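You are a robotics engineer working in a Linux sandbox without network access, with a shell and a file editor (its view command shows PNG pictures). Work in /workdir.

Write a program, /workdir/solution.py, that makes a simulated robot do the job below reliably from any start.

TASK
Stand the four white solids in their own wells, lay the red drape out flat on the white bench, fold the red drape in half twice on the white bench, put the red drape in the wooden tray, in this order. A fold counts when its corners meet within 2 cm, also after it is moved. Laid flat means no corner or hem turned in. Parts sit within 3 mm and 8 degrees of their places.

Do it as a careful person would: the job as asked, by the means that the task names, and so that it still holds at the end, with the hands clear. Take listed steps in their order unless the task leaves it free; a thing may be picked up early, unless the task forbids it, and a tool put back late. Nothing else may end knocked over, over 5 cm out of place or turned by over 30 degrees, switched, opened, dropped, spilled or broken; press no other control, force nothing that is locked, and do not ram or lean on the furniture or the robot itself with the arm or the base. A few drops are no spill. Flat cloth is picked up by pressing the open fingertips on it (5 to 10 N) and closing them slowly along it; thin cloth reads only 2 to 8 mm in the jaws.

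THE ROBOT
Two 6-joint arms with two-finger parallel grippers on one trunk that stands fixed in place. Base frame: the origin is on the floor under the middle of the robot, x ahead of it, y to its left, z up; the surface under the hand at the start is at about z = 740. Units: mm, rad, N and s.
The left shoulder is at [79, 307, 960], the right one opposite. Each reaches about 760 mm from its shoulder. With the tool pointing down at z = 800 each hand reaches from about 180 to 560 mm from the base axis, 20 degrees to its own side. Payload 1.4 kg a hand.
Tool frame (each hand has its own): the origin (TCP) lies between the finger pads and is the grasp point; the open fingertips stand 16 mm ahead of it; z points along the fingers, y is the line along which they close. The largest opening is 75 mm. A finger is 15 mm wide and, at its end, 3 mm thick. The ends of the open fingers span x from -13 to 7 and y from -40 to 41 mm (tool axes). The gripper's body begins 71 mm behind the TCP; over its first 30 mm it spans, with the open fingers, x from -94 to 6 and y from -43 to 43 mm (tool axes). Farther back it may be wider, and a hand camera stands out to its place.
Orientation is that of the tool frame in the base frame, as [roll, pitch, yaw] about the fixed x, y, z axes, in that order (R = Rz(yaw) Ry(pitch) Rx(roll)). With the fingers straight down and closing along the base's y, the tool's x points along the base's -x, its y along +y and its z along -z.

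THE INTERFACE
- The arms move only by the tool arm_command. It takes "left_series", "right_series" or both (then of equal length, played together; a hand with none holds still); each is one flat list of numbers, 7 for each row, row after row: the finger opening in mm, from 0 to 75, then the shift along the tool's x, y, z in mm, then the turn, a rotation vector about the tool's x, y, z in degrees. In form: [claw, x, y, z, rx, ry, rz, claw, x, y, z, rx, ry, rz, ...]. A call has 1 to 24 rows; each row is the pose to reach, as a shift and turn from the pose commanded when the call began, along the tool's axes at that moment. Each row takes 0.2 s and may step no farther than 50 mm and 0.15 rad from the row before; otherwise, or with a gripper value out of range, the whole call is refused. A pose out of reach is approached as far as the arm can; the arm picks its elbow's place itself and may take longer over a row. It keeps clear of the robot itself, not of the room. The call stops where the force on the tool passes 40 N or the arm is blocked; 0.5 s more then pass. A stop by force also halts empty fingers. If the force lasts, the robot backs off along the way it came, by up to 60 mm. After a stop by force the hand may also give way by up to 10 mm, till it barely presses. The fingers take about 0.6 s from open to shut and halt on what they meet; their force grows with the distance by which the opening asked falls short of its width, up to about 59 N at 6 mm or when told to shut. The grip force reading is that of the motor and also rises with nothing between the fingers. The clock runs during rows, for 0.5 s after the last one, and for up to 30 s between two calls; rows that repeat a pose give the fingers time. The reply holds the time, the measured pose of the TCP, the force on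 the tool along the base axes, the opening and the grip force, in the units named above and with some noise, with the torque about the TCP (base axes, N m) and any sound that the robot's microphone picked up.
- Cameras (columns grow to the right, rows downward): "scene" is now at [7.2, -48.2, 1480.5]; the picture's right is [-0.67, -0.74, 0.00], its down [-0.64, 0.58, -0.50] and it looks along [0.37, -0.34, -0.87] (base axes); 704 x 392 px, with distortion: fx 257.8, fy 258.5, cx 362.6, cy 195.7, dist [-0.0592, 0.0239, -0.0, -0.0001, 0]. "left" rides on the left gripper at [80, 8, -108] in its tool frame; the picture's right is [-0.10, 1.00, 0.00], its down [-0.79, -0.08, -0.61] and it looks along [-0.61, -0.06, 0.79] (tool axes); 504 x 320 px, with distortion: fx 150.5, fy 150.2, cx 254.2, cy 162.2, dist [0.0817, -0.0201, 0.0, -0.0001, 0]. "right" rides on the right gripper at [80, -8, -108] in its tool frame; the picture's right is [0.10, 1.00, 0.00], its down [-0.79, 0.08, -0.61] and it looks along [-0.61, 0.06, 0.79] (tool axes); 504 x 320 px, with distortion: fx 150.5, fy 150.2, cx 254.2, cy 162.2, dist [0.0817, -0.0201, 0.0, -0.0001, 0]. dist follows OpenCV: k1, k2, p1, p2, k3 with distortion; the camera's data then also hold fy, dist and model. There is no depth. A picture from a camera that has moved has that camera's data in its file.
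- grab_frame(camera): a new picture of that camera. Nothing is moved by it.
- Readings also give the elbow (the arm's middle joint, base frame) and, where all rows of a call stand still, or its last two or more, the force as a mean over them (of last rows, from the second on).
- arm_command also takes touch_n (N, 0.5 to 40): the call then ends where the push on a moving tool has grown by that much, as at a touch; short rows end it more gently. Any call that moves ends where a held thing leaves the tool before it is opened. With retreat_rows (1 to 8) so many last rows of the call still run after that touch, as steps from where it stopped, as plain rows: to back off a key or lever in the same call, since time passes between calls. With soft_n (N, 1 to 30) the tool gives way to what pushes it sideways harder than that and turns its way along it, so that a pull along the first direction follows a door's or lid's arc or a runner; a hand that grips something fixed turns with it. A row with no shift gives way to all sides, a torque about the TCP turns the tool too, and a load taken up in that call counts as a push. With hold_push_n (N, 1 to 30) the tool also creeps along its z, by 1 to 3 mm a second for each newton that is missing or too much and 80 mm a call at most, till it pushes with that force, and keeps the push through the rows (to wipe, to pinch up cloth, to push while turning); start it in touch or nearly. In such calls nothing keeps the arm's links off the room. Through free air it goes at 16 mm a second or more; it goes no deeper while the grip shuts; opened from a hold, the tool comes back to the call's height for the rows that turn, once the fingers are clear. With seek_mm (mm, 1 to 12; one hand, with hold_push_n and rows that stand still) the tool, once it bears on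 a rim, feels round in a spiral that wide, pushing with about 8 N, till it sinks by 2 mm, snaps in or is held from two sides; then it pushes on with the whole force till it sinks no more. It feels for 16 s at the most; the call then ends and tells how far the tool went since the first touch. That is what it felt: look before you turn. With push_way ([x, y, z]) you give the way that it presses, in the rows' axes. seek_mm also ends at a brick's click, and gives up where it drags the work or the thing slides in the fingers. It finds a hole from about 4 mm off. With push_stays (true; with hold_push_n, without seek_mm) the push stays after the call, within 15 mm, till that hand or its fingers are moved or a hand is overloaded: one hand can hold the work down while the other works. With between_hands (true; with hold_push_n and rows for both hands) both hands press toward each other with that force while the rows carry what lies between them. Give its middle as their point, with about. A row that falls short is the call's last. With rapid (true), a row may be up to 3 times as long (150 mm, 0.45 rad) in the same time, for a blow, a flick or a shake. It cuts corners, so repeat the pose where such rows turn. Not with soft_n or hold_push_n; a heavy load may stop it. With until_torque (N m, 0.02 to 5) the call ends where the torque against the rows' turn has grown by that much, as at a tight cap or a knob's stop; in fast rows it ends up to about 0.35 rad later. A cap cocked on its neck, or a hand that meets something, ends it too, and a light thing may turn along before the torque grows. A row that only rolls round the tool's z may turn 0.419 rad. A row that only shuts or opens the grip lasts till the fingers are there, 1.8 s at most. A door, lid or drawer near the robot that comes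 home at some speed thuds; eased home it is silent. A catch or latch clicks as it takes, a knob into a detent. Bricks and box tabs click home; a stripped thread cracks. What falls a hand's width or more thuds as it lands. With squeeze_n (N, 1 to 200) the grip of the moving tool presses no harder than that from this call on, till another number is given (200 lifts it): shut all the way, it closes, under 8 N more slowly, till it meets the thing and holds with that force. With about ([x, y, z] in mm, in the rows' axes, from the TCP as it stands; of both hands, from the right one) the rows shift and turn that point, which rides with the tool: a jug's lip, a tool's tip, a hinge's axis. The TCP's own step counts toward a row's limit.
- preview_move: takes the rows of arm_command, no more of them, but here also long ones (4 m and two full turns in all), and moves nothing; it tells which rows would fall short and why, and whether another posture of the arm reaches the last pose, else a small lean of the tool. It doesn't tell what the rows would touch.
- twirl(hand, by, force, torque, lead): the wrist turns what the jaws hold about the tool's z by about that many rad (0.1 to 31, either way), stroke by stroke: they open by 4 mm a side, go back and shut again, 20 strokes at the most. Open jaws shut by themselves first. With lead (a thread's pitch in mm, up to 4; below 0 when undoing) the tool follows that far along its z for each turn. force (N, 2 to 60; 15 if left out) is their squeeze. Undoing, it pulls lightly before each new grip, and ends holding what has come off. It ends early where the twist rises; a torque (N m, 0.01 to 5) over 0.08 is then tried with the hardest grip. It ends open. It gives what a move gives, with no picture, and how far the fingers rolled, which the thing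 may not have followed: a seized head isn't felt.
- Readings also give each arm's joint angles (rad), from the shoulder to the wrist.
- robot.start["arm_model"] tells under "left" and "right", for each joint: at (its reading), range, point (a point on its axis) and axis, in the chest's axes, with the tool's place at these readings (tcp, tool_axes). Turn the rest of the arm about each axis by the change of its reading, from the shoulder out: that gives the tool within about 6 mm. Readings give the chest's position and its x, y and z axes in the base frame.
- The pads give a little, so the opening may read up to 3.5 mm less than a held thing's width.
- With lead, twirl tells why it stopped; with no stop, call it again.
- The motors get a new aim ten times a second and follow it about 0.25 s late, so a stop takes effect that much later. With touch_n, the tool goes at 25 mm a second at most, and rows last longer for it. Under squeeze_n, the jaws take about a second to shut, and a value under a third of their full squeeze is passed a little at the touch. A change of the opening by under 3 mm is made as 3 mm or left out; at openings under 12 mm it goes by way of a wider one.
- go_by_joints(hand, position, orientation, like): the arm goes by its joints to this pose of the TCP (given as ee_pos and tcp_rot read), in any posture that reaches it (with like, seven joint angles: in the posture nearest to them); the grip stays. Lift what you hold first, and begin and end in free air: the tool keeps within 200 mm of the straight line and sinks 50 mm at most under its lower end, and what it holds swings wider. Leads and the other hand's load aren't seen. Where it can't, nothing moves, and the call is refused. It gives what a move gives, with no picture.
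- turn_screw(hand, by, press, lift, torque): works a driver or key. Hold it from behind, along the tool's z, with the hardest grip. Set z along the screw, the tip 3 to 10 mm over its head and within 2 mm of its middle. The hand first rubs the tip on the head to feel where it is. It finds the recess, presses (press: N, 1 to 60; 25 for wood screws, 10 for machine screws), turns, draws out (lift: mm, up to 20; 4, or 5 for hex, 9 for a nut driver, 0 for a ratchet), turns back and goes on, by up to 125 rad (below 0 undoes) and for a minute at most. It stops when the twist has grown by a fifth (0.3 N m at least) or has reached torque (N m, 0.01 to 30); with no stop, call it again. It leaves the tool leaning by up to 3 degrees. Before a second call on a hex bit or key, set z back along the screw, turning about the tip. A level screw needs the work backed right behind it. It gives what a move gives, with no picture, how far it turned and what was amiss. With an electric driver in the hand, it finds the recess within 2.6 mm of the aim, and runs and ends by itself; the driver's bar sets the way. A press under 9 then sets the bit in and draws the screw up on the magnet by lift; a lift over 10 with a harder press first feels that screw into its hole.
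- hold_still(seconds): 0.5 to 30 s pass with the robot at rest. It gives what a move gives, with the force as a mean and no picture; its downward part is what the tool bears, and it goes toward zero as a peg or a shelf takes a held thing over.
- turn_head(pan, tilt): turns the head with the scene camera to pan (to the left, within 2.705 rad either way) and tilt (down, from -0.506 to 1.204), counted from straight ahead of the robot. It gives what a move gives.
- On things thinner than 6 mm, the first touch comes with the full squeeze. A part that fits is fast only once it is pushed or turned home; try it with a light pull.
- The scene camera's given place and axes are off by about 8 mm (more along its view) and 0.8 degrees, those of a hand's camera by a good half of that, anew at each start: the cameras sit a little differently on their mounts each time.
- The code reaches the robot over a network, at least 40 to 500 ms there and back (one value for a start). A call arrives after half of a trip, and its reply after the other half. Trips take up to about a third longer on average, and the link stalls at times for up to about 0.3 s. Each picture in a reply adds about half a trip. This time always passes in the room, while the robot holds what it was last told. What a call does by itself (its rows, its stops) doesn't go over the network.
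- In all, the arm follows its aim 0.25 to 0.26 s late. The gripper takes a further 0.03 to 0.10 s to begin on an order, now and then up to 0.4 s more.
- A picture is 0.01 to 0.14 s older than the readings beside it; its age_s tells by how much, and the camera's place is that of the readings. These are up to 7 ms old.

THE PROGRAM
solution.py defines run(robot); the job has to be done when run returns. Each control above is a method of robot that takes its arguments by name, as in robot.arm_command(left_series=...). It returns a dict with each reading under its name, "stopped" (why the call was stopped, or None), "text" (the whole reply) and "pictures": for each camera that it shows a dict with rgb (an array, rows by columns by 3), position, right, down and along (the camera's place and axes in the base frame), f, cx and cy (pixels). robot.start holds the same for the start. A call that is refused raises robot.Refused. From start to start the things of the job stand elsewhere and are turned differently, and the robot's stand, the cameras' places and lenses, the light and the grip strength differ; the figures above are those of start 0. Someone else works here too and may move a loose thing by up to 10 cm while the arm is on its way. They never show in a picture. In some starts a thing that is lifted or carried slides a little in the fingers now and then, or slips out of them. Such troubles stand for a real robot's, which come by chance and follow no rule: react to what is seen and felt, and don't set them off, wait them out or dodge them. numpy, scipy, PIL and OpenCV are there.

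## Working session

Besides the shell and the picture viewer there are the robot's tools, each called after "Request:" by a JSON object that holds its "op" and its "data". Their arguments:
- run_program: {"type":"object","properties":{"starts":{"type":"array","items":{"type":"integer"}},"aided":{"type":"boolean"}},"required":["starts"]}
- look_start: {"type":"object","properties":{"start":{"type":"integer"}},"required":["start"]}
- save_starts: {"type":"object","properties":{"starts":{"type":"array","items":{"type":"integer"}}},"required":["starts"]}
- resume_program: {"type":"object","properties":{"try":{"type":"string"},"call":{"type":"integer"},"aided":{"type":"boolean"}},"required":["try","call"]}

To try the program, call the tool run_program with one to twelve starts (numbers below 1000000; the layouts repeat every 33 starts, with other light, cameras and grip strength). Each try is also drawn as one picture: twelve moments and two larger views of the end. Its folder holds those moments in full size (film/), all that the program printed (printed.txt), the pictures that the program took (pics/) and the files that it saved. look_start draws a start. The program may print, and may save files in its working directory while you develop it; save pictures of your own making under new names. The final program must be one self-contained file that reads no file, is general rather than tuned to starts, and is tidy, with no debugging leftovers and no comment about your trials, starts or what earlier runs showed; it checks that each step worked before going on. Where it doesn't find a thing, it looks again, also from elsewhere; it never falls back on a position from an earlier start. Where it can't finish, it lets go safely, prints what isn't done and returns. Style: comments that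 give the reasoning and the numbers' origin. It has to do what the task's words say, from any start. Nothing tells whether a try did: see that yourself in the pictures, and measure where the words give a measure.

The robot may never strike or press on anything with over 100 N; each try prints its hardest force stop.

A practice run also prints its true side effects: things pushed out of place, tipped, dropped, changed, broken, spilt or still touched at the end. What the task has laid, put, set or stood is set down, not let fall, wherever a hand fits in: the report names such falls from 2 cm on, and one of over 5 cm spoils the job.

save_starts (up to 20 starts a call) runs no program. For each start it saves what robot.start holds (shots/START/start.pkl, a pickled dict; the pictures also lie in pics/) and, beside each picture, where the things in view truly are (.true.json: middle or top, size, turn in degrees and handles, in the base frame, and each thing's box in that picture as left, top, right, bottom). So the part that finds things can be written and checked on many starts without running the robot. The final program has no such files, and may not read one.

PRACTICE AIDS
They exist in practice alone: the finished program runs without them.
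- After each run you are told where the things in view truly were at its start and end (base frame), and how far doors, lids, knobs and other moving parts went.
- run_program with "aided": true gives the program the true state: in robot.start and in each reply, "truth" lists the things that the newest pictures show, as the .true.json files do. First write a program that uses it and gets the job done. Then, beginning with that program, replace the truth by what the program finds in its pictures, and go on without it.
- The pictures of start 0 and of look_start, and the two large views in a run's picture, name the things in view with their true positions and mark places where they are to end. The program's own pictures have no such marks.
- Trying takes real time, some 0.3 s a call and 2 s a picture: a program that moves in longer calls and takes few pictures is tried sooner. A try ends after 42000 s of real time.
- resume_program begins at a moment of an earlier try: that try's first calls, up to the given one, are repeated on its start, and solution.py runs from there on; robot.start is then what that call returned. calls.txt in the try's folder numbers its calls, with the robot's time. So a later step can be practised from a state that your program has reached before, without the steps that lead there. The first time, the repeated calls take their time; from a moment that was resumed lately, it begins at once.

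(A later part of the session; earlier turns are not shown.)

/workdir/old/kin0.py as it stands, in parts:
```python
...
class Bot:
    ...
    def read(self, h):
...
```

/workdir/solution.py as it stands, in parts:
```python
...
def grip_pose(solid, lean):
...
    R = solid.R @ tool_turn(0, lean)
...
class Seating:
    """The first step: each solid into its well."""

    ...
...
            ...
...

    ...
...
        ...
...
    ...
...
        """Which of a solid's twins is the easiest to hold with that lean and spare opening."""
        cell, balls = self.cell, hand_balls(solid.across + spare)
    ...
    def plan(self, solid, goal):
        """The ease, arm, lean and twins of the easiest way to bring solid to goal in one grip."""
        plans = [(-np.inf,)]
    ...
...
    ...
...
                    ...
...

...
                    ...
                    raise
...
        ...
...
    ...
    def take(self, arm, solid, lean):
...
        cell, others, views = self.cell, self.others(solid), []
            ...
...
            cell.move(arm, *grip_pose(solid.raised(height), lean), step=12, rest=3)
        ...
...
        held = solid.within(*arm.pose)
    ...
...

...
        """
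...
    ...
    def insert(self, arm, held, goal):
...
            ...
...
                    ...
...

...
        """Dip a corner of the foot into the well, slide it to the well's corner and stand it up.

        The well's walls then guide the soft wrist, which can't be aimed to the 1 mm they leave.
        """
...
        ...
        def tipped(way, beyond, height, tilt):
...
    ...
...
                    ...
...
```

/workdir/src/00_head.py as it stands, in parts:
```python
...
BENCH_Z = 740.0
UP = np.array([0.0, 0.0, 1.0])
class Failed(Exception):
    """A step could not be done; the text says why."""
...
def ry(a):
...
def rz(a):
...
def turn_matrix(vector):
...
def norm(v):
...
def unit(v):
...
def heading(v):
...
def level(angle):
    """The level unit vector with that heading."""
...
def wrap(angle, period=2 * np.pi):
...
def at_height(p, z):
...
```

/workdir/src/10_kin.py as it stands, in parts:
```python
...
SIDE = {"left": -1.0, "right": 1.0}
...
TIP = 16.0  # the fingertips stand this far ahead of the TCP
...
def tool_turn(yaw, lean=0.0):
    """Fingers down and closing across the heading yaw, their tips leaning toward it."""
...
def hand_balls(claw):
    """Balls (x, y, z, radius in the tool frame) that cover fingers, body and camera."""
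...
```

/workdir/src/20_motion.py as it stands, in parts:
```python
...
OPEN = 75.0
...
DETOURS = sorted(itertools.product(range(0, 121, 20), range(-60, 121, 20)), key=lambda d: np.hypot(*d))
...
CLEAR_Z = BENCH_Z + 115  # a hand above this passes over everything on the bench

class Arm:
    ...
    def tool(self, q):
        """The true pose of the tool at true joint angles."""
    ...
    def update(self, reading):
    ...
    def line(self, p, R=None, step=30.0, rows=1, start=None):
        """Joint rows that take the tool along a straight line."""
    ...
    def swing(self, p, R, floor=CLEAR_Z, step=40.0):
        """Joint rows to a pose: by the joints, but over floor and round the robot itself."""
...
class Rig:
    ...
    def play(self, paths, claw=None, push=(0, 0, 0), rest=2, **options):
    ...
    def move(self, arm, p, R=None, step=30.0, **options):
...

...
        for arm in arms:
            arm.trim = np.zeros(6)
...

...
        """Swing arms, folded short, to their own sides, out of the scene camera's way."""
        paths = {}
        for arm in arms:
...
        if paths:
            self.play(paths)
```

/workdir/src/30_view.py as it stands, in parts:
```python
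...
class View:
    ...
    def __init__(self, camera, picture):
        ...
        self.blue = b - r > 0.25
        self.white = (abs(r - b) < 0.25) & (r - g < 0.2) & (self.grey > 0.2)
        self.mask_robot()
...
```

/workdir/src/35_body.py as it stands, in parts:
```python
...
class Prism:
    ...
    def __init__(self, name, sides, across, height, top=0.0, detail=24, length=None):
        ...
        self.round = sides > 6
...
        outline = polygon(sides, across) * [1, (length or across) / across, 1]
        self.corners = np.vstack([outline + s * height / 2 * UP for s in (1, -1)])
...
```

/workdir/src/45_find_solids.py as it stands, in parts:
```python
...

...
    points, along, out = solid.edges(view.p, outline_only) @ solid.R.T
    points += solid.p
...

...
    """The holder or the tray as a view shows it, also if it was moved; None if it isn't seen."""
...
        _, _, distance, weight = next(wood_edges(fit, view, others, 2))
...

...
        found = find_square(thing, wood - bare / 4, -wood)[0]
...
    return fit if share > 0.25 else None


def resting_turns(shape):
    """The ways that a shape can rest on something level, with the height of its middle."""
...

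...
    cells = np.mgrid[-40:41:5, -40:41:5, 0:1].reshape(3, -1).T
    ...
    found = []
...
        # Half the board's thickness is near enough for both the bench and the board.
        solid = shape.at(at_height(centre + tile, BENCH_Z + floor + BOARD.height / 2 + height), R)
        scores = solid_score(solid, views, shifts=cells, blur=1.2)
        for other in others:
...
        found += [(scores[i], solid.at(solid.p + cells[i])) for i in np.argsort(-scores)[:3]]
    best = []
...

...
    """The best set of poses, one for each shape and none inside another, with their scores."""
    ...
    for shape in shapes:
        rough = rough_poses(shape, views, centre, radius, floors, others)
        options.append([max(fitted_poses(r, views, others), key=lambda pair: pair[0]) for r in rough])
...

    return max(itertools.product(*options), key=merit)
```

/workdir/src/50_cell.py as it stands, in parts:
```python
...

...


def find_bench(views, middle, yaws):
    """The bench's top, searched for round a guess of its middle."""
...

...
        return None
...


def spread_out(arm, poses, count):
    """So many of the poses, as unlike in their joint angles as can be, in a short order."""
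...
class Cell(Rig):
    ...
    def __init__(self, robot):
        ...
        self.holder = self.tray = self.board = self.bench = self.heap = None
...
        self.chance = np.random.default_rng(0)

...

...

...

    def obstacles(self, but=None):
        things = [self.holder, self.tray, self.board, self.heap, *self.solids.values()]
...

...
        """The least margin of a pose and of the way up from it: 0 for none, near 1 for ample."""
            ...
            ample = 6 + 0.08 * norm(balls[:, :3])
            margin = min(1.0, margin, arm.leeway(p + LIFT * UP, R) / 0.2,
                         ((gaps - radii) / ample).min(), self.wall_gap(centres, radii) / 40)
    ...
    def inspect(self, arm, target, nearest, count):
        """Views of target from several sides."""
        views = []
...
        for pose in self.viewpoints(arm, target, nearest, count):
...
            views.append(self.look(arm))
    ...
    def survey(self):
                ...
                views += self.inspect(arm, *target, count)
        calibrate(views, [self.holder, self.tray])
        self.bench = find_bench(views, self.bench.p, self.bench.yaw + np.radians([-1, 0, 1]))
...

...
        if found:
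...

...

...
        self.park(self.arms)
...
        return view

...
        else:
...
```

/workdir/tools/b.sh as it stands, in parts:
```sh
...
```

```bash
cd /workdir && cat runs/022*/log.txt | grep -v "look\|^[a-z -]* 0\.[0-9]*/"
```

```text
cube 0.35 left -5.0 call 42
   held 0.79 [-0.9 -0.   2.5] -0.4 vs truth [-2.3  5.2 -1.8] tilt 1/1
   refind holder 0.39 vs truth [-2.4  5.2  1. ] tilt 0/0
   held 0.78 [ 0.2 -0.  -0.6] -0.2 vs truth [-1.9  5.4 -0.5] tilt 1/1
   refind holder 0.39 vs truth [-1.8  5.8  1.8] tilt 0/0
     [-9.9  3.5  8.8] [-13.   -0.6   0. ] [2.  1.7 4.3]
     [-1.8  1.2  3.7] [-12.8  -0.6  -0.4] [-7.2 -8.   1.5]
     [ 1.9  1.3 -1.4] [-0.5  0.3 -0. ] [ 7.4  4.1 -1.3]
   down [-0.8 -0.3 -1.5] [ 0.2  0.1 -0.5] [6.4 3.8 0. ]
  =>  [-37.4 -37.9  18. ] 0 [748, 792] [510, 525, 752] 50.0
six-sided prism 0.97 left 25.0 call 68
   held 0.46 [-1.1 -0.1  1.2] 1.8 vs truth [-0.   7.7  0.7] tilt 4/3
   refind holder 0.42 vs truth [-0.6  8.1  3.3] tilt 0/0
   held 0.36 [-0.4 -0.1  0.5] -0.1 vs truth [0.4 7.6 0.7] tilt 1/1
   refind holder 0.39 vs truth [-0.2  6.6  3.1] tilt 0/0
     [-10.    4.6  11.8] [-11.9  -3.4   0.1] [ 0.2 -0.8  4.9]
     [-0.7 -0.8  3.3] [-12.1  -4.1  -0.5] [-7.  -8.   0.3]
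     [ 2.1 -0.7 -1.4] [-0.7 -0.1 -0.2] [ 7.8  4.  -1.2]
   down [ 0.8  0.6 -1.4] [-0.  -0.2  0.2] [ 4.5  3.  -0.5]
  =>  [38.2 38.5 27. ] 0 [748, 810] [510, 525, 752] 50.0
cylinder 0.86 left -50.0 call 93
   held 0.65 [-1.5  0.   3.3] -1.5 vs truth [-0.8  4.1 -1.5] tilt 3/176
   refind holder 0.42 vs truth [0. 4. 3.] tilt 0/0
   held 0.71 [-0.3 -0.   0.2] -0.2 vs truth [ 0.   5.  -1.9] tilt 2/177
   refind holder 0.41 vs truth [-0.   5.1  2.8] tilt 0/0
     [-10.4  -2.2   7.6] [7.8 9.8 0.2] [-1.1  1.   3.4]
     [-0.8 -0.6  1.7] [8.  9.9 0.5] [-2.7  2.6  3. ]
     [ 1.4 -0.  -3.5] [ 1.   0.5 -0.1] [-5.2 -6.3  3.9]
   down [ 0.3 -0.8 -3. ] [ 0.8  0.1 -0.4] [-2.2 -6.3  3.6]
  =>  [-37.9  37.4  31. ] 180 [748, 818] [510, 524, 752] 50.0
ball 0.36 left 0.0 call 119
   held 0.16 [ 0.4 -0.1  0.7] 0.0 vs truth [1.  6.4 1.1] tilt 24/24
   refind holder 0.34 vs truth [-0.1  7.6  3.9] tilt 0/0
   held 0.06 [ 0.4 -0.  -0.2] -0.0 vs truth [0.8 5.1 1. ] tilt 23/23
   refind holder 0.22 vs truth [0.7 6.5 3.5] tilt 0/0
Traceback (most recent call last):
  File "solution.py", line 1309, in run
    try: main(Spy(robot))
         ~~~~^^^^^^^^^^^^
  File "solution.py", line 1328, in main
    c.solids[sh.name] = S.insert(arm, held, end)
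                        ~~~~~~~~^^^^^^^^^^^^^^^^
  File "solution.py", line 1244, in insert
    raise Failed("the holder is not where it was")
<run_path>.Failed: the holder is not where it was

real 207
cube 0.08 left 35.0 call 44
six-sided prism 0.99 left 10.0 call 44
Traceback (most recent call last):
  File "solution.py", line 1309, in run
    try: main(Spy(robot))
         ~~~~^^^^^^^^^^^^
  File "solution.py", line 1327, in main
    held = S.take(arm, start, lean)
  File "solution.py", line 1203, in take
    raise Failed(f"the {solid.name} is not where it was seen")
<run_path>.Failed: the six-sided prism is not where it was seen

real 82
cube 0.43 left 0.0 call 51
   held 0.68 [-2.4  0.   4.2] 0.2 vs truth [ 1.9  2.1 -3.6] tilt 1/2
   refind holder 0.51 vs truth [-0.8  3.   1.3] tilt 0/0
   held 0.64 [-0.4  0.   0.4] -0.1 vs truth [ 2.4  3.5 -4.2] tilt 1/2
   refind holder 0.51 vs truth [0.2 4.4 0.9] tilt 0/0
     [-8.4 -0.7  7.6] [ 9.4  7.9 -0.1] [2.8 0.9 5.5]
     [ 1.6 -0.8  3.6] [9.4 8.3 0.3] [-12.3  -0.4   0.9]
     [ 3.9  0.3 -1.7] [ 0.5 -0.2  0.4] [ 8.9  3.9 -0.5]
   down [ 1.7 -2.  -1.6] [ 0.1 -0.8  0.1] [ 3.4  1.1 -1.1]
  =>  [-38.8 -38.5  18. ] 0 [748, 792] [526, 472, 752] -5.0
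six-sided prism 0.94 left 30.0 call 77
   held 0.52 [-1.9  0.   0.7] 0.7 vs truth [3.6 3.6 0. ] tilt 2/1
   refind holder 0.49 vs truth [1.8 5.6 2. ] tilt 0/0
   held 0.50 [ 0.2 -0.  -0.2] 0.3 vs truth [4.5 3.5 1.2] tilt 2/1
   refind holder 0.42 vs truth [2.4 4.3 2.5] tilt 0/0
     [-9.4 -5.4 12.5] [10.8  6.1  0.1] [-0.5  0.6  7.1]
     [ 1.3 -0.2  3.2] [11.7  5.6  0.1] [-5.5 -0.3  1.9]
     [ 3.   0.2 -0.5] [0.6 0.4 0.1] [0.2 0.8 3.4]
   down [ 0.9 -1.4 -0.2] [-0.2 -0.1 -0. ] [2.5 0.  5.3]
  =>  [37.9 37.4 27. ] 0 [748, 810] [526, 472, 752] -5.0
cylinder 0.99 left 10.0 call 103
   held 0.36 [-1.5 -0.   1. ] 0.8 vs truth [ 3.8  4.5 -2.2] tilt 2/1
   refind holder 0.64 vs truth [0.7 4.4 1. ] tilt 0/0
   held 0.48 [-2.9 -0.   7.2] 7.8 vs truth [ 7.2  6.8 -3. ] tilt 9/1
   refind holder 0.57 vs truth [0.5 4.9 1.4] tilt 0/0
     [-10.8   0.1   7.8] [-5.4 11.5 -0.2] [3.6 2.5 5.1]
     [-0.4 -1.2  1.3] [-5.7 12.  -0.1] [-11.1  -6.4  -1.5]
     [ 3.2 -1.4  0.9] [-0.3  0.4 -0.1] [ 7.3  3.  -0.4]
   down [3.2 0.3 1.2] [-0.1 -0.5 -0. ] [9.1 3.9 0.6]
  =>  [-41.3  35.5  34. ] 8 [747, 824] [526, 472, 752] -5.0
ball 0.52 left 0.0 call 129
   held 0.57 [ 0.4 -0.  -0.2] -0.0 vs truth [-1.6  2.6 -1.3] tilt 15/7
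   refind holder 0.33 vs truth [-0.5  4.3  2.5] tilt 0/0
   held 0.51 [ 0.1  0.  -0.3] -0.0 vs truth [-0.7  4.  -0.9] tilt 15/7
   refind holder 0.30 vs truth [-0.1  4.3  1.7] tilt 0/0
   down [-2.2  0.8  1.3] [0.1 0.3 0.2] [-5.7 -1.   5.9]
  =>  [ 37.4 -37.9  29. ] 16 [748, 814] [526, 472, 752] -5.0
real 229
```

```bash
cd /workdir && cat > src/60_solids.py <<'E'
# --------------------------------------------------------- seating the solids

SOLIDS = [CUBE, HEXAGON, CYLINDER, BALL]  # the round ones last: they leave the fingers most choice
PAD = np.array([-2.0, 0.0, 5.0])  # the point between the pads that is put on a solid's axis
WELL_DEPTH = 16.0
BALL_SINKS = 24.0 - np.sqrt(24.0 ** 2 - 17.0 ** 2)  # it rests on its well's rim
DIP = np.radians(12)  # a tilt that lets a corner of the foot some 5 mm into the well


def grip_pose(solid, lean):
    """The tool's pose with the pads on a ball's middle or on the upper half of a prism."""
    R = solid.R @ tool_turn(0, lean)
    rise = 0.0 if solid.name == BALL.name else 0.22 * solid.height
    return solid.place(rise * UP) - R @ PAD, R


def seated_pose(shape, holder):
    sinks = BALL_SINKS if shape.name == BALL.name else WELL_DEPTH
    return shape.at(holder.place(WELLS[shape.name][0] + (shape.height / 2 - sinks) * UP), holder.R)


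def holds(arm, solid):
    return arm.claw == 0 and -5 < arm.width - solid.across < 1.5


class Seating:
    """The first step: each solid into its well."""

    def __init__(self, cell):
        self.cell = cell

    def run(self):
        cell = self.cell
        self.locate(SOLIDS, [cell.board.p], 190)
        for _ in range(20):
            if len(cell.seated) == len(SOLIDS):
                self.check()
                if len(cell.seated) == len(SOLIDS):
                    return
            self.next_move()
        raise Failed("the solids would not all go into their wells")

    def others(self, *solids):
        names = [solid.name for solid in solids]
        return [other for other in self.cell.solids.values() if other.name not in names]

    def locate(self, shapes, places, radius):
        """Look for solids round one place after the other, then again from new sides."""
        cell, best = self.cell, [(-1.0, None)]
        for place in places * 2:
            views = cell.inspect(cell.nearest_arm(place), at_height(place, BENCH_Z + 35), 260, 5)
            floors = [0.0, HOLDER.height] if len(shapes) == 1 and cell.holder.gap(place) < radius else [0.0]
            if views:
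                found = find_solids(shapes, views, place, radius, floors, self.others(*shapes))
                print("locate", place, [("%.2f" % s, miss(b)) for s, b in found])  # dev
                best = max(best, found, key=lambda pairs: sum(map(first, pairs)))
            if min(map(first, best)) > 0.45:
                break
        if min(map(first, best)) < 0.25:
            raise Failed("a solid is nowhere to be seen")
        cell.solids.update({solid.name: solid for _, solid in best})

    def search(self, solid, last_seen):
        """Find a solid again: where the bench looks changed from the head, or where it last was."""
        cell = self.cell
        cell.seated.discard(solid.name)
        view = cell.glance()
        ratio = np.log((view.grey + 0.05) / (cell.first_glance.grey + 0.05))
        change = from_above(view, (abs(ratio - np.median(ratio)) > 0.08) & view.white, BENCH_Z + 15)
        change = cv2.GaussianBlur(change, (0, 0), 20 / MAP_STEP)
        change[cell.bench.gap(MAP + BENCH_Z * UP) > 30] = 0
        for known in [other.p for other in self.others(solid)] + cell.vacated:
            change[norm((MAP - known)[..., :2]) < 55] = 0
        places = [MAP[np.unravel_index(change.argmax(), change.shape)]] if change.max() > 0.15 else []
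        print("search", solid.name, places, "%.2f" % change.max())  # dev
        self.locate([solid], [at_height(p, BENCH_Z + 20) for p in places + [last_seen]], 120)

    def easiest(self, arm, solid, lean, spare):
        """Which of a solid's twins is the easiest to hold with that lean and spare opening."""
        cell, balls = self.cell, hand_balls(solid.across + spare)
        obstacles = cell.obstacles(but=solid)
        # Judged 3 mm higher: it does no harm if the fingertips touch down beside the solid.
        return max(((cell.ease(arm, *grip_pose(twin.raised(3), lean), balls, obstacles), twin)
                    for twin in solid.twins()), key=first)

    def plan(self, solid, goal):
        """The ease, arm, lean and twins of the easiest way to bring solid to goal in one grip."""
        plans = [(-np.inf,)]
        for arm in self.cell.arms:
            for lean in [0.0] if solid.name == BALL.name else LEANS:
                put, end = self.easiest(arm, goal, lean, 12)
                if put > max(plans, key=first)[0]:
                    take, start = self.easiest(arm, solid, lean, 22)
                    plans.append((min(take, put), arm, lean, start, end))
        return max(plans, key=first)

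    def relay(self, solid, goal):
        """A plan that stands the solid on a free spot from where one grip gets it to goal."""
        cell, plans = self.cell, [(-np.inf,)]
        spots = (MAP[::14, ::14] + (BENCH_Z + 5) * UP).reshape(-1, 3)
        room = np.min([thing.gap(spots) for thing in cell.obstacles()] + [cell.edge_gap(spots)], 0)
        spots = spots[(room > 60) & (spots[:, 0] > 240)]
        shoulders = [cell.nearest_arm(p).shoulder for p in (solid.p, goal.p)]
        strain = np.max([abs(norm(spots - shoulder) - 450) for shoulder in shoulders], 0)
        for spot in spots[np.argsort(strain)[:12]]:
            facing = heading(spot - shoulders[1]) + cell.chance.uniform(-0.4, 0.4)
            stand = solid.at(at_height(spot, BENCH_Z + solid.height / 2), rz(facing))
            ease, *way = self.plan(solid, stand)
            plans.append((min(ease, self.plan(stand, goal)[0]), *way))
            if plans[-1][0] > 2 * EASY:
                break
        return max(plans, key=first)

    def next_move(self):
        cell = self.cell
        waiting = [solid for solid in cell.solids.values() if solid.name not in cell.seated]
        goals = [seated_pose(solid, cell.holder) for solid in waiting]
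        shoulder = cell.nearest_arm(cell.holder.p).shoulder
        # Beyond 640 mm a well takes a lean so flat that the hand's camera is in the way.
        beyond = max(norm((goal.p - shoulder)[:2]) for goal in goals) - 640
        if beyond > 5 and min(self.plan(goal, goal)[0] for goal in goals) < 2 * EASY:
            way = max(beyond, 25) * level(heading(shoulder - cell.holder.p))
            return cell.shift(cell.holder, cell.holder.at(cell.holder.p + way))
        for solid, goal in zip(waiting, goals):
            for find, finish in ((self.plan, self.insert), (self.relay, self.set_down)):
                ease, *plan = find(solid, goal)
                print(solid.name, find.__name__, "%.2f" % ease, plan and (plan[0].hand, round(np.degrees(plan[1]))), "call", SPY[0].calls)  # dev
                if ease > EASY:
                    return self.transfer(*plan, finish)
        raise Failed("no grip gets the remaining solids to their wells")

    def transfer(self, arm, lean, start, end, finish):
        """Move one solid; after a mishap, put it back or find out where it has got to."""
        cell, held = self.cell, None
        cell.park([other for other in cell.arms if other is not arm])
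        try:
            start, held = self.take(arm, start, lean)
            try:
                cell.move(arm, *grip_pose(start.raised(LIFT), lean), step=15, rest=0)
                finish(arm, held, end)
                cell.vacated.append(start.p)
            except Failed as trouble:
                if not holds(arm, held):
                    raise
                print(f"Putting the {start.name} back: {trouble}.")
                self.set_down(arm, held, start)
                cell.glance()
        except Failed as trouble:
            print(f"Looking for the {start.name} again: {trouble}.")
            last_seen = arm.pose[0] if held else start.p
            cell.let_go([arm], OPEN)
            self.search(start, last_seen)

    def take(self, arm, solid, lean):
        """Look at a solid again on the way down and grip it; gives its pose, and that in the hand."""
        cell, others, views = self.cell, self.others(solid), []
        cell.travel(arm, *grip_pose(solid.raised(LIFT), lean), claw=solid.across + 22, rest=3)
        for height in (35, 10):
            views.append(cell.look(arm))
            solid = fit_solid(solid, views, others, (5, 5, 1.5, 0, 0, 0.04))
            print("   look", solid.name, "%.2f" % solid_score(solid, views[-1:], others)[0], miss(solid))  # dev
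            if solid_score(solid, views, others)[0] < 0.25:
                raise Failed("it is not where it was seen")
            cell.move(arm, *grip_pose(solid.raised(height), lean), step=12, rest=3)
        cell.settle([arm])
        cell.move(arm, *grip_pose(solid, lean), step=4, rest=1)
        cell.stay([arm], 4, claw=0.0)
        if not holds(arm, solid):
            raise Failed(f"the fingers read {arm.width:.0f} mm on it")
        held = solid.within(*arm.pose)
        # The pads have centred it and squared it up.
        return solid, held.at(held.p * [1, 0, 1], tool_turn(0, lean).T)

    def in_hand(self, arm, held):
        """A view from the hand, and the held solid's pose in the hand as that shows it.

        A solid slides downward, if at all. One view hardly tells a turn between
        the pads from a shift, so a turn is believed only if it fits clearly better.
        """
        if not holds(arm, held):
            raise Failed("it has slipped out")
        view = self.cell.look(arm)
        expected = held.carried_by(*view.tool)
        slides = -np.arange(0, 25.0)[:, None] * UP
        scores = solid_score(expected, [view], shifts=slides, blur=1.2) + 0.004 * slides[:, 2]
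        slid = fit_solid(expected.at(expected.p + slides[scores.argmax()]), [view], (), (0.7, 0.7, 2, 0, 0, 0))
        fits = [(solid_score(slid, [view])[0] + 0.15, slid)]
        for angle in np.radians([-30, -15, 0, 15, 30]):
            turned = held.at(held.p - PAD).carried_by(PAD, ry(angle)).carried_by(*view.tool)
            turned = fit_solid(turned, [view], (), (2, 0.3, 2, 0, 0.1, 0), (7, 5, 4, 3, 2, 2), view.tool[1])
            fits.append((solid_score(turned, [view])[0], turned))
        fit = max(fits, key=first)[1]
        print("   held", np.array([f[0] for f in fits]) * 10, fit.p - expected.p, miss(fit)); show(view, [fit, expected], "held")  # dev
        return view, fit.within(*view.tool)

    def set_down(self, arm, held, goal):
        cell = self.cell
        cell.travel(arm, *held.carrier(goal.raised(LIFT)), CLEAR_Z + 10, rest=3)
        _, held = self.in_hand(arm, held)
        cell.move(arm, *held.carrier(goal.raised(12)), step=15)
        cell.move(arm, *held.carrier(goal), step=3, push=-2 * UP)
        cell.solids[held.name] = goal.at(at_height(held.carried_by(*arm.pose).p, goal.p[2]))
        cell.let_go([arm], held.across + 14)

    def insert(self, arm, held, goal):
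        """Bring the held solid over its well, look at both, put it in and check that it has sunk."""
        cell, seat, height = self.cell, goal.within(self.cell.holder.p, self.cell.holder.R), LIFT
        for _ in range(10):
            if cell.ease(arm, *held.carrier(goal.raised(15)), hand_balls(held.across), self.others(held)) < 0:
                raise Failed("its well is out of reach now")
            pose = held.carrier(goal.raised(height))
            cell.play({arm: arm.swing(*pose, CLEAR_Z + 10) if height == LIFT else arm.line(*pose, 15)}, rest=3)
            view, held = self.in_hand(arm, held)
            if not cell.refind(cell.holder, view, [held.carried_by(*view.tool)]):
                raise Failed("the holder is not where it was")
            old, goal = goal, seat.carried_by(cell.holder.p, cell.holder.R)
            if norm(goal.p - old.p) > 15:
                height = LIFT
            elif height == LIFT:
                height = WELL_DEPTH + 25
            else:
                self.lower_into_well(arm, held, goal)
                off = held.carried_by(*arm.pose).p - goal.p
                print("   down", off, arm.force)  # dev
                if off[2] < 7 and norm(off[:2]) < 9:
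                    cell.solids[held.name] = goal
                    cell.seated.add(held.name)
                    return cell.let_go([arm], held.across + 14)
        raise Failed("it does not go into its well")

    def lower_into_well(self, arm, held, goal):
        """Dip a corner of the foot into the well, slide it to the well's corner and stand it up.

        The well's walls then guide the soft wrist, which can't be aimed to the 1 mm they leave.
        """
        cell = self.cell
        obstacles, balls = cell.obstacles(but=held), hand_balls(held.across)

        def tipped(way, beyond, height, tilt):
            """The tool's pose with the foot's corner at way so far beyond and above the well's."""
            R = turn_matrix(tilt * np.cross(UP, unit(goal.R @ way))) @ goal.R
            foot = way - held.height / 2 * UP
            corner = goal.place(foot + beyond * unit(way)) + (WELL_DEPTH + height) * UP
            return held.carrier(goal.at(corner - R @ foot, R))

        if held.name == BALL.name:
            cell.move(arm, *held.carrier(goal.raised(12)), step=6)
            cell.settle([arm])
        else:
            way = max(held.corners[:held.sides] * [1, 1, 0],
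                      key=lambda way: cell.ease(arm, *tipped(way, 0, -5, DIP), balls, obstacles))
            cell.move(arm, *tipped(way, -9, 9, DIP), step=12)
            cell.settle([arm])
            for *stage, side_push in ((-8, -5, DIP, 0), (5, -9, DIP, 1), (3, -WELL_DEPTH, 0, 1)):
                cell.play({arm: arm.line(*tipped(way, *stage), step=8, rows=5)}, rest=0,
                          push=side_push * unit(goal.R @ way) - 1.5 * UP)
        cell.play({arm: arm.line(*held.carrier(goal), rows=4)}, push=-2 * UP)

    def check(self):
        """Look at the filled holder; a solid that doesn't sit in its well is taken up again."""
        cell = self.cell
        views = cell.inspect(cell.nearest_arm(cell.holder.p), cell.holder.p + 30 * UP, 230, 4)
        holder = fit_solid(cell.holder, views, self.others(), (5, 5, 2, 0, 0, 0.05), edges=wood_edges)
        for solid in self.others():
            seat, others = seated_pose(solid, holder), self.others(solid)
            tilt = 0.0 if solid.name == BALL.name else 0.1
            fit = fit_solid(seat, views, others, (3, 3, 3, tilt, tilt, 0))
            print("check", solid.name, "%.2f" % solid_score(fit, views, others)[0], fit.p - seat.p, miss(fit))  # dev
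            if (solid_score(fit, views, others)[0] < 0.25 or norm(fit.p - seat.p) > 6
                    or fit.R[2, 2] < np.cos(np.radians(6))):
                print(f"The {solid.name} does not sit in its well.")
                cell.seated.discard(solid.name)
                cell.solids[solid.name] = fit
E
python3 - <<'E'
p='src/45_find_solids.py'; s=open(p).read()
s=s.replace('''def rough_poses(shape, views, centre, radius, count):
    """The best few resting poses on a 5 mm grid round centre."""''','''def rough_poses(shape, views, centre, radius, floors, others, count=8):
    """The best few resting poses on a 5 mm grid round centre, at those heights above the bench."""''')
s=s.replace("for (R, height), tile in itertools.product(resting_turns(shape), tiles):","for (R, height), tile, floor in itertools.product(resting_turns(shape), tiles, floors):")
s=s.replace("BENCH_Z + BOARD.height / 2 + height), R)","BENCH_Z + floor + BOARD.height / 2 + height), R)")
s=s.replace('''        scores = solid_score(solid, views, shifts=cells, blur=1.2)
''','''        scores = solid_score(solid, views, shifts=cells, blur=1.2)
        for other in others:
            scores -= other.gap(solid.p + cells) < 15
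''')
s=s.replace("def find_solids(shapes, views, centre, radius, others=()):","def find_solids(shapes, views, centre, radius, floors, others):")
s=s.replace("rough_poses(shape, views, centre, radius, 8)","rough_poses(shape, views, centre, radius, floors, others)")
s=s.replace("key=merit), options","key=merit)")
a=s.index("def refind_wood"); b=s.index("def resting_turns")
s=s[:a]+'''def refind_wood(thing, view, others):
    """The holder or the tray as a view shows it, also if it was moved; None if it isn't seen."""
    def fitted(p, yaw):
        fit = fit_solid(thing.at(at_height(p, thing.rest_z), rz(yaw)), [view], others,
                        (15, 15, 1, 0.004, 0.004, 0.2), (7, 5, 4, 3, 2, 2), edges=wood_edges)
        _, _, distance, weight = next(wood_edges(fit, view, others, 2))
        uv = seen_edges(fit, view, others, outline_only=True)[1]
        visible = sample(view.open & ~view.red, uv).sum() if len(uv) else 0
        return weight @ (abs(distance) < 1.2) / (visible + 10), fit

    share, fit = fitted(thing.p, thing.yaw)
    if share < 0.55:
        wood, bare = (from_above(view, mask, thing.rest_z) for mask in (view.wood, view.white))
        wood[norm((MAP - thing.p)[..., :2]) > thing.across * 0.7 + 120] = 0
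        found = find_square(thing, wood - bare / 4, -wood)[0]
        again = fitted(found.p, thing.yaw + wrap(found.yaw - thing.yaw, np.pi / 2))
        if again[0] > share + 0.05:
            share, fit = again
    print("   refind", thing.name, "%.2f" % share, miss(fit))  # dev
    return fit if share > 0.25 else None


'''+s[b:]
s=s.replace('''def seen_edges(solid, view, others):
    points, along, out = solid.edges(view.p) @''','''def seen_edges(solid, view, others, outline_only=False):
    points, along, out = solid.edges(view.p, outline_only) @''')
open(p,'w').write(s)

p='src/35_body.py'; s=open(p).read()
s=s.replace('''        self.p, self.R = (BENCH_Z + top - height / 2) * UP, np.eye(3)
''','''        self.rest_z = BENCH_Z + top - height / 2
        self.p, self.R = self.rest_z * UP, np.eye(3)
''')
open(p,'w').write(s)

p='src/30_view.py'; s=open(p).read()
s=s.replace("(self.grey > 0.25)","(self.grey > 0.2)")
open(p,'w').write(s)

p='src/20_motion.py'; s=open(p).read()
s=s.replace("CLEAR_Z = BENCH_Z + 115","LIFT = 95.0  # how far a hand comes straight down and goes straight up\nCLEAR_Z = BENCH_Z + 115")
s=s[:s.index("    def park(")]+'''    def let_go(self, arms, claw):
        """Ease the push, open and rise from where the hands truly are."""
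        poses = {arm: arm.pose for arm in arms}
        for arm in arms:
            arm.trim = np.zeros(6)
        self.play({arm: arm.line(*pose) for arm, pose in poses.items()}, rest=1)
        self.stay(arms, 3, claw=claw, rest=1)
        self.play({arm: arm.line(p + np.clip(CLEAR_Z + 45 - p[2], 0, LIFT) * UP, step=12)
                   for arm, (p, _) in poses.items()})

    def park(self, arms):
        """Swing arms, folded short, to their own sides, out of the scene camera's way."""
        paths = {}
        for arm in arms:
            yaw = -SIDE[arm.hand] * np.radians(118)
            place = arm.shoulder + 210 * level(yaw) + 20 * UP
            if norm(arm.goal[0] - place) > 30:
                paths[arm] = arm.swing(place, tool_turn(yaw))
        if paths:
            self.play(paths)
'''
open(p,'w').write(s)

p='src/50_cell.py'; s=open(p).read()
s=s.replace('''def find_bench(''','''LEANS = sorted(np.radians(np.arange(-55, 56, 5)), key=abs)
EASY = 0.25  # the least ease at which a grip is tried


def find_bench(''',1)
s=s.replace('''def spread_out(''','''def find_heap(view):
    """A box round the drape, as an obstacle; None if the view doesn't show it."""
    red = np.uint8(from_above(view, view.red, BENCH_Z + 15) > 0.5)
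    count, labels, stats, _ = cv2.connectedComponentsWithStats(cv2.morphologyEx(red, cv2.MORPH_OPEN, disc(3)))
    if count < 2:
        return None
    cells = MAP[labels == 1 + stats[1:, cv2.CC_STAT_AREA].argmax()]
    middle, (across, length), angle = cv2.minAreaRect(cells[:, :2].copy())
    # Its skirts are low, so the box is a little smaller than its outline.
    box = Prism("drape", 4, 0.85 * across, 65.0, top=65.0, length=0.85 * length)
    return box.at(at_height(middle, box.rest_z), rz(np.radians(angle)))


def spread_out(''')
s=s.replace('''        self.solids = {}
''','''        self.solids, self.seated, self.vacated = {}, set(), []
        self.homes = {}  # where the things stood that have been shifted out of the way
        self.first_glance = None
''')
s=s.replace('''    def obstacles(''','''    def edge_gap(self, points):
        """How far points lie inside the bench's outline."""
        return (self.bench.depths - (points - self.bench.p) @ self.bench.R @ self.bench.faces.T).min(-1)

    def nearest_arm(self, p):
        return min(self.arms, key=lambda arm: norm(p - arm.shoulder))

    def obstacles(''')
s=s.replace("def ease(self, arm, p, R, balls, obstacles, lift):","def ease(self, arm, p, R, balls, obstacles):").replace("p + lift * UP","p + LIFT * UP")
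s=s.replace('''        views = []
        for pose in self.viewpoints(arm, target, nearest, count):
            self.travel(arm, *pose, rest=3)''','''        views = []
        self.park([other for other in self.arms if other is not arm])
        for pose in self.viewpoints(arm, target, nearest, count):
            self.travel(arm, *pose, claw=OPEN, rest=3)''')
s=s.replace('''            if arm is self.right:
                self.park([arm])
''','')
s=s.replace("        self.matches = calibrate(","        calibrate(")
s=s.replace('''np.radians([-1, 0, 1]))
        return views
''','''np.radians([-1, 0, 1]))
        self.first_glance = self.glance()

    def refind(self, thing, view, hiding=()):
        """Take the holder's or the tray's pose from a view, if that shows it."""
        seated = [self.solids[name] for name in self.seated]
        found = refind_wood(thing, view, seated + list(hiding))
        if found:
            self.note_moved(thing, found)
        return bool(found)

    def note_moved(self, thing, to):
        for name in self.seated if thing is self.holder else ():
            self.solids[name] = self.solids[name].within(thing.p, thing.R).carried_by(to.p, to.R)
        thing.p, thing.R = to.p, to.R

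    def glance(self):
        """A view from the head with the arms out of the way; notes what has been moved."""
        self.park(self.arms)
        view = self.look()
        self.heap = find_heap(view)
        for thing in (self.holder, self.tray):
            found = refind_wood(thing, view, [self.solids[name] for name in self.seated])
            if found and norm(found.p - thing.p) > 12:
                self.note_moved(thing, found)
        return view

    def handles(self, thing):
        """Where the holder or the tray can be gripped, in its own axes: fingertip place, yaw, width."""
        sides = np.arange(4) * np.pi / 2
        if thing is self.tray:
            walls = [(rz(side) @ [along, 137, -2], side, 5.0) for side in sides for along in range(-105, 106, 35)]
        else:
            # The wall between an empty well and the outside, or a seated solid that can't turn in its well.
            walls = [(centre + rz(side) @ [0, 30, -9], side, 14.0)
                     for name, (centre, _) in WELLS.items() if name not in self.seated
                     for side in sides if centre @ rz(side)[:, 1] > 0]
            walls += [(WELLS[shape.name][0] + (0.72 * shape.height - 24) * UP, yaw, shape.across)
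                      for shape in (CUBE, HEXAGON) if shape.name in self.seated
                      for yaw in np.arange(shape.sides // 2) * 2 * np.pi / shape.sides]
        return [(point, yaw + flip, width) for point, yaw, width in walls for flip in (0, np.pi)]

    def shift(self, thing, goal):
        """Slide the holder or the tray along the bench to goal."""
        def pose(body, point, yaw, width, lean):
            R = tool_turn(body.yaw + yaw, lean)
            return body.place(point) - TIP * R[2, 2] * UP, R

        def ease(arm, handle, lean):
            balls = hand_balls(handle[2] + 28)
            balls = balls[balls[:, 2] < 0]  # the fingertips go into the thing
            obstacles = [other for other in self.obstacles()
                         if other is thing or other.gap(thing.place(handle[0])) > 0]
            lever = norm(np.cross(thing.R @ handle[0], unit(goal.p - thing.p)))
            return min(self.ease(arm, *pose(thing, *handle, lean), balls, obstacles),
                       self.ease(arm, *pose(goal, *handle, lean), balls, fixed)) - lever / 400

        fixed = [other for other in self.obstacles(but=thing)
                 if thing is self.tray or other.name not in self.seated]
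        self.homes.setdefault(thing.name, thing.at(thing.p))
        for _ in range(4):
            options = itertools.product(self.arms, self.handles(thing), LEANS)
            best, arm, handle, lean = max(((ease(*option), *option) for option in options), key=first)
            print("shift", thing.name, goal.p - thing.p, "%.2f" % best, arm.hand, handle, round(np.degrees(lean)), "call", SPY[0].calls)  # dev
            if best < -0.1:
                break
            self.park([other for other in self.arms if other is not arm])
            self.travel(arm, *pose(thing.raised(LIFT), *handle, lean), claw=handle[2] + 28, rest=3)
            before = thing.p
            if not self.refind(thing, self.look(arm)):
                self.glance()
            if norm(thing.p - before) > 20:
                continue
            self.travel(arm, *pose(thing.raised(LIFT), *handle, lean), rest=0)
            self.move(arm, *pose(thing.raised(25), *handle, lean), step=15)
            self.settle([arm])
            self.move(arm, *pose(thing, *handle, lean), step=6, rest=1)
            self.stay([arm], 4, claw=0.0)
            print("   width", arm.width)  # dev
            if abs(arm.width - handle[2]) < 2 + 0.4 * handle[2]:
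                held = thing.within(*arm.pose)
                self.move(arm, *pose(goal.raised(2), *handle, lean), step=8)
                self.settle([arm], within=6)
                self.note_moved(thing, goal.at(at_height(held.carried_by(*arm.pose).p, thing.p[2])))
            self.let_go([arm], handle[2] + 20)
            self.refind(thing, self.look(arm))
            if norm(thing.p - goal.p) < 15:
                return
        raise Failed(f"the {thing.name} could not be shifted")
''')
open(p,'w').write(s)
E
cat > src/x_run.py <<'E'
def main(robot):
    c = Cell(robot); c.survey(); T = robot.truth
    Seating(c).run()
    if "holder" in c.homes:
        home = c.homes["holder"]; d = home.p - c.holder.p
        if norm(d) > 35: c.shift(c.holder, home.at(home.p - 20 * unit(d)))
    c.glance(); h = T["wooden holder"]
    for sh in SOLIDS:
        t = T["white " + sh.name]; print("=> ", (np.array(t["centre"]) - h["centre"]) @ rz(np.radians(h["yaw"])), t["tilt"])
E
tools/b.sh x_dev.py x_run.py
```

```text
1599 lines
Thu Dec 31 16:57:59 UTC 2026
```

Request:
{"op": "run_program", "data": {"starts": [2,4,12,27], "aided": true}}

```text
start 2: the program ran to its end; ended at 547 s after 324 calls; force stops 0; side effects: none; picture: runs/023_start2/film.png
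truly, at the start (base frame, mm): wooden holder middle [477.0, 643.0, 752.0], turned 172.0 degrees; white cube middle [232.0, 491.0, 770.0], turned -103.0 degrees; white cylinder middle [347.0, 537.0, 780.0], turned -168.0 degrees; white six-sided prism middle [307.0, 627.0, 776.0], turned 104.0 degrees; white ball middle [220.0, 584.0, 774.0], turned -98.0 degrees; red drape middle [452.0, 211.0, 764.0], its own corners [[482.0, 237.0, 741.0], [381.0, 309.0, 741.0], [442.0, 174.0, 742.0], [541.0, 133.0, 741.0]], 22% lying open; white bench top [496.0, 240.0, 740.0], turned 90.0 degrees; drape tray top [363.0, -4.0, 745.0], turned -81.0 degrees; wooden tray middle [363.0, -4.0, 754.0], turned -81.0 degrees; parts board middle [254.0, 537.0, 747.0], turned -98.0 degrees
truly, at the end (base frame, mm): wooden holder middle [477.0, 643.0, 752.0], turned 172.0 degrees; white cube middle [519.0, 675.0, 770.0], turned -8.0 degrees; white cylinder middle [508.0, 600.0, 783.0], turned -160.0 degrees; white six-sided prism middle [433.0, 610.0, 779.0], turned 113.0 degrees; white ball middle [444.0, 686.0, 781.0], turned 10.0 degrees; red drape middle [452.0, 211.0, 764.0], its own corners [[482.0, 237.0, 741.0], [381.0, 309.0, 741.0], [442.0, 174.0, 742.0], [541.0, 133.0, 741.0]], 22% lying open; white bench top [496.0, 240.0, 740.0], turned 90.0 degrees; drape tray top [363.0, -4.0, 745.0], turned -81.0 degrees; parts board middle [254.0, 537.0, 747.0], turned -98.0 degrees

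start 4: the program ran to its end; ended at 426 s after 209 calls; force stops 0; side effects: none; picture: runs/023_start4/film.png
truly, at the start (base frame, mm): wooden holder middle [675.0, -124.0, 752.0], turned -144.0 degrees; white cube middle [500.0, 125.0, 770.0], turned -140.0 degrees; white cylinder middle [552.0, 65.0, 783.0], turned -140.0 degrees; white six-sided prism middle [616.0, 119.0, 779.0], turned -140.0 degrees; white ball middle [564.0, 180.0, 774.0], turned -140.0 degrees; red drape middle [442.0, -210.0, 760.0], its own corners [[471.0, -201.0, 743.0], [428.0, -83.0, 741.0], [404.0, -267.0, 741.0], [458.0, -322.0, 741.0]], 24% lying open; white bench top [485.0, -287.0, 740.0], turned 45.0 degrees; wooden tray middle [97.0, -487.0, 754.0], turned -133.0 degrees
truly, at the end (base frame, mm): wooden holder middle [636.0, -141.0, 752.0], turned -144.0 degrees; white cube middle [644.0, -89.0, 770.0], turned -144.0 degrees; white cylinder middle [690.0, -150.0, 783.0], turned -133.0 degrees; white six-sided prism middle [628.0, -194.0, 779.0], turned 158.0 degrees; white ball middle [583.0, -133.0, 781.0], turned -93.0 degrees; red drape middle [442.0, -210.0, 760.0], its own corners [[471.0, -201.0, 743.0], [428.0, -83.0, 741.0], [404.0, -267.0, 741.0], [458.0, -322.0, 741.0]], 24% lying open; white bench top [485.0, -287.0, 740.0], turned 45.0 degrees; parts board middle [558.0, 123.0, 747.0], turned -140.0 degrees

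start 12: the program ran to its end; ended at 129 s after 55 calls; force stops 0; side effects: none; picture: runs/023_start12/film.png
truly, at the start (base frame, mm): wooden holder middle [694.0, -7.0, 752.0], turned -88.0 degrees; white cube middle [471.0, 70.0, 770.0], turned 42.0 degrees; white cylinder middle [548.0, 86.0, 783.0], turned 43.0 degrees; white six-sided prism middle [617.0, 148.0, 776.0], turned 62.0 degrees; white ball middle [525.0, 169.0, 774.0], turned -136.0 degrees; red drape middle [408.0, -255.0, 760.0], its own corners [[449.0, -245.0, 741.0], [424.0, -126.0, 741.0], [361.0, -336.0, 741.0], [458.0, -386.0, 741.0]], 25% lying open; white bench top [485.0, -287.0, 740.0], turned 45.0 degrees; wooden tray middle [138.0, -466.0, 754.0], turned -143.0 degrees; parts board middle [523.0, 111.0, 747.0], turned -136.0 degrees
truly, at the end (base frame, mm): wooden holder middle [694.0, -7.0, 752.0], turned -88.0 degrees; white cube middle [471.0, 70.0, 770.0], turned 42.0 degrees; white cylinder middle [548.0, 86.0, 783.0], turned 43.0 degrees; white six-sided prism middle [617.0, 148.0, 776.0], turned 62.0 degrees; white ball middle [525.0, 169.0, 774.0], turned -136.0 degrees; red drape middle [408.0, -255.0, 760.0], its own corners [[449.0, -245.0, 741.0], [424.0, -126.0, 741.0], [361.0, -336.0, 741.0], [458.0, -386.0, 741.0]], 25% lying open; drape tray top [138.0, -466.0, 745.0], turned -143.0 degrees; parts board middle [523.0, 111.0, 747.0], turned -136.0 degrees; wooden tray middle [138.0, -466.0, 754.0], turned -143.0 degrees

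start 27: the program ran to its end; ended at 480 s after 268 calls; force stops 0; side effects: none; picture: runs/023_start27/film.png
truly, at the start (base frame, mm): wooden holder middle [492.0, 620.0, 752.0], turned -178.0 degrees; white cube middle [268.0, 480.0, 770.0], turned -72.0 degrees; white cylinder middle [348.0, 473.0, 783.0], turned -85.0 degrees; white six-sided prism middle [323.0, 639.0, 777.0], turned -28.0 degrees; white ball middle [223.0, 642.0, 764.0], turned -3.0 degrees; red drape middle [432.0, 277.0, 756.0], its own corners [[473.0, 303.0, 741.0], [373.0, 384.0, 742.0], [419.0, 252.0, 741.0], [554.0, 204.0, 741.0]], 24% lying open; white bench top [496.0, 240.0, 740.0], turned 90.0 degrees; drape tray top [358.0, -75.0, 745.0], turned -76.0 degrees; parts board middle [293.0, 532.0, 747.0], turned -72.0 degrees; wooden tray middle [358.0, -75.0, 754.0], turned -76.0 degrees
truly, at the end (base frame, mm): wooden holder middle [491.0, 621.0, 752.0], turned -179.0 degrees; white cube middle [528.0, 659.0, 770.0], turned 91.0 degrees; white cylinder middle [530.0, 583.0, 783.0], turned -84.0 degrees; white six-sided prism middle [452.0, 582.0, 779.0], turned 1.0 degrees; white ball middle [452.0, 658.0, 781.0], turned 84.0 degrees; red drape middle [432.0, 277.0, 756.0], its own corners [[473.0, 303.0, 741.0], [373.0, 384.0, 742.0], [419.0, 252.0, 741.0], [554.0, 204.0, 741.0]], 24% lying open; white bench top [496.0, 240.0, 740.0], turned 90.0 degrees; drape tray top [358.0, -75.0, 745.0], turned -76.0 degrees; parts board middle [293.0, 532.0, 747.0], turned -73.0 degrees
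```

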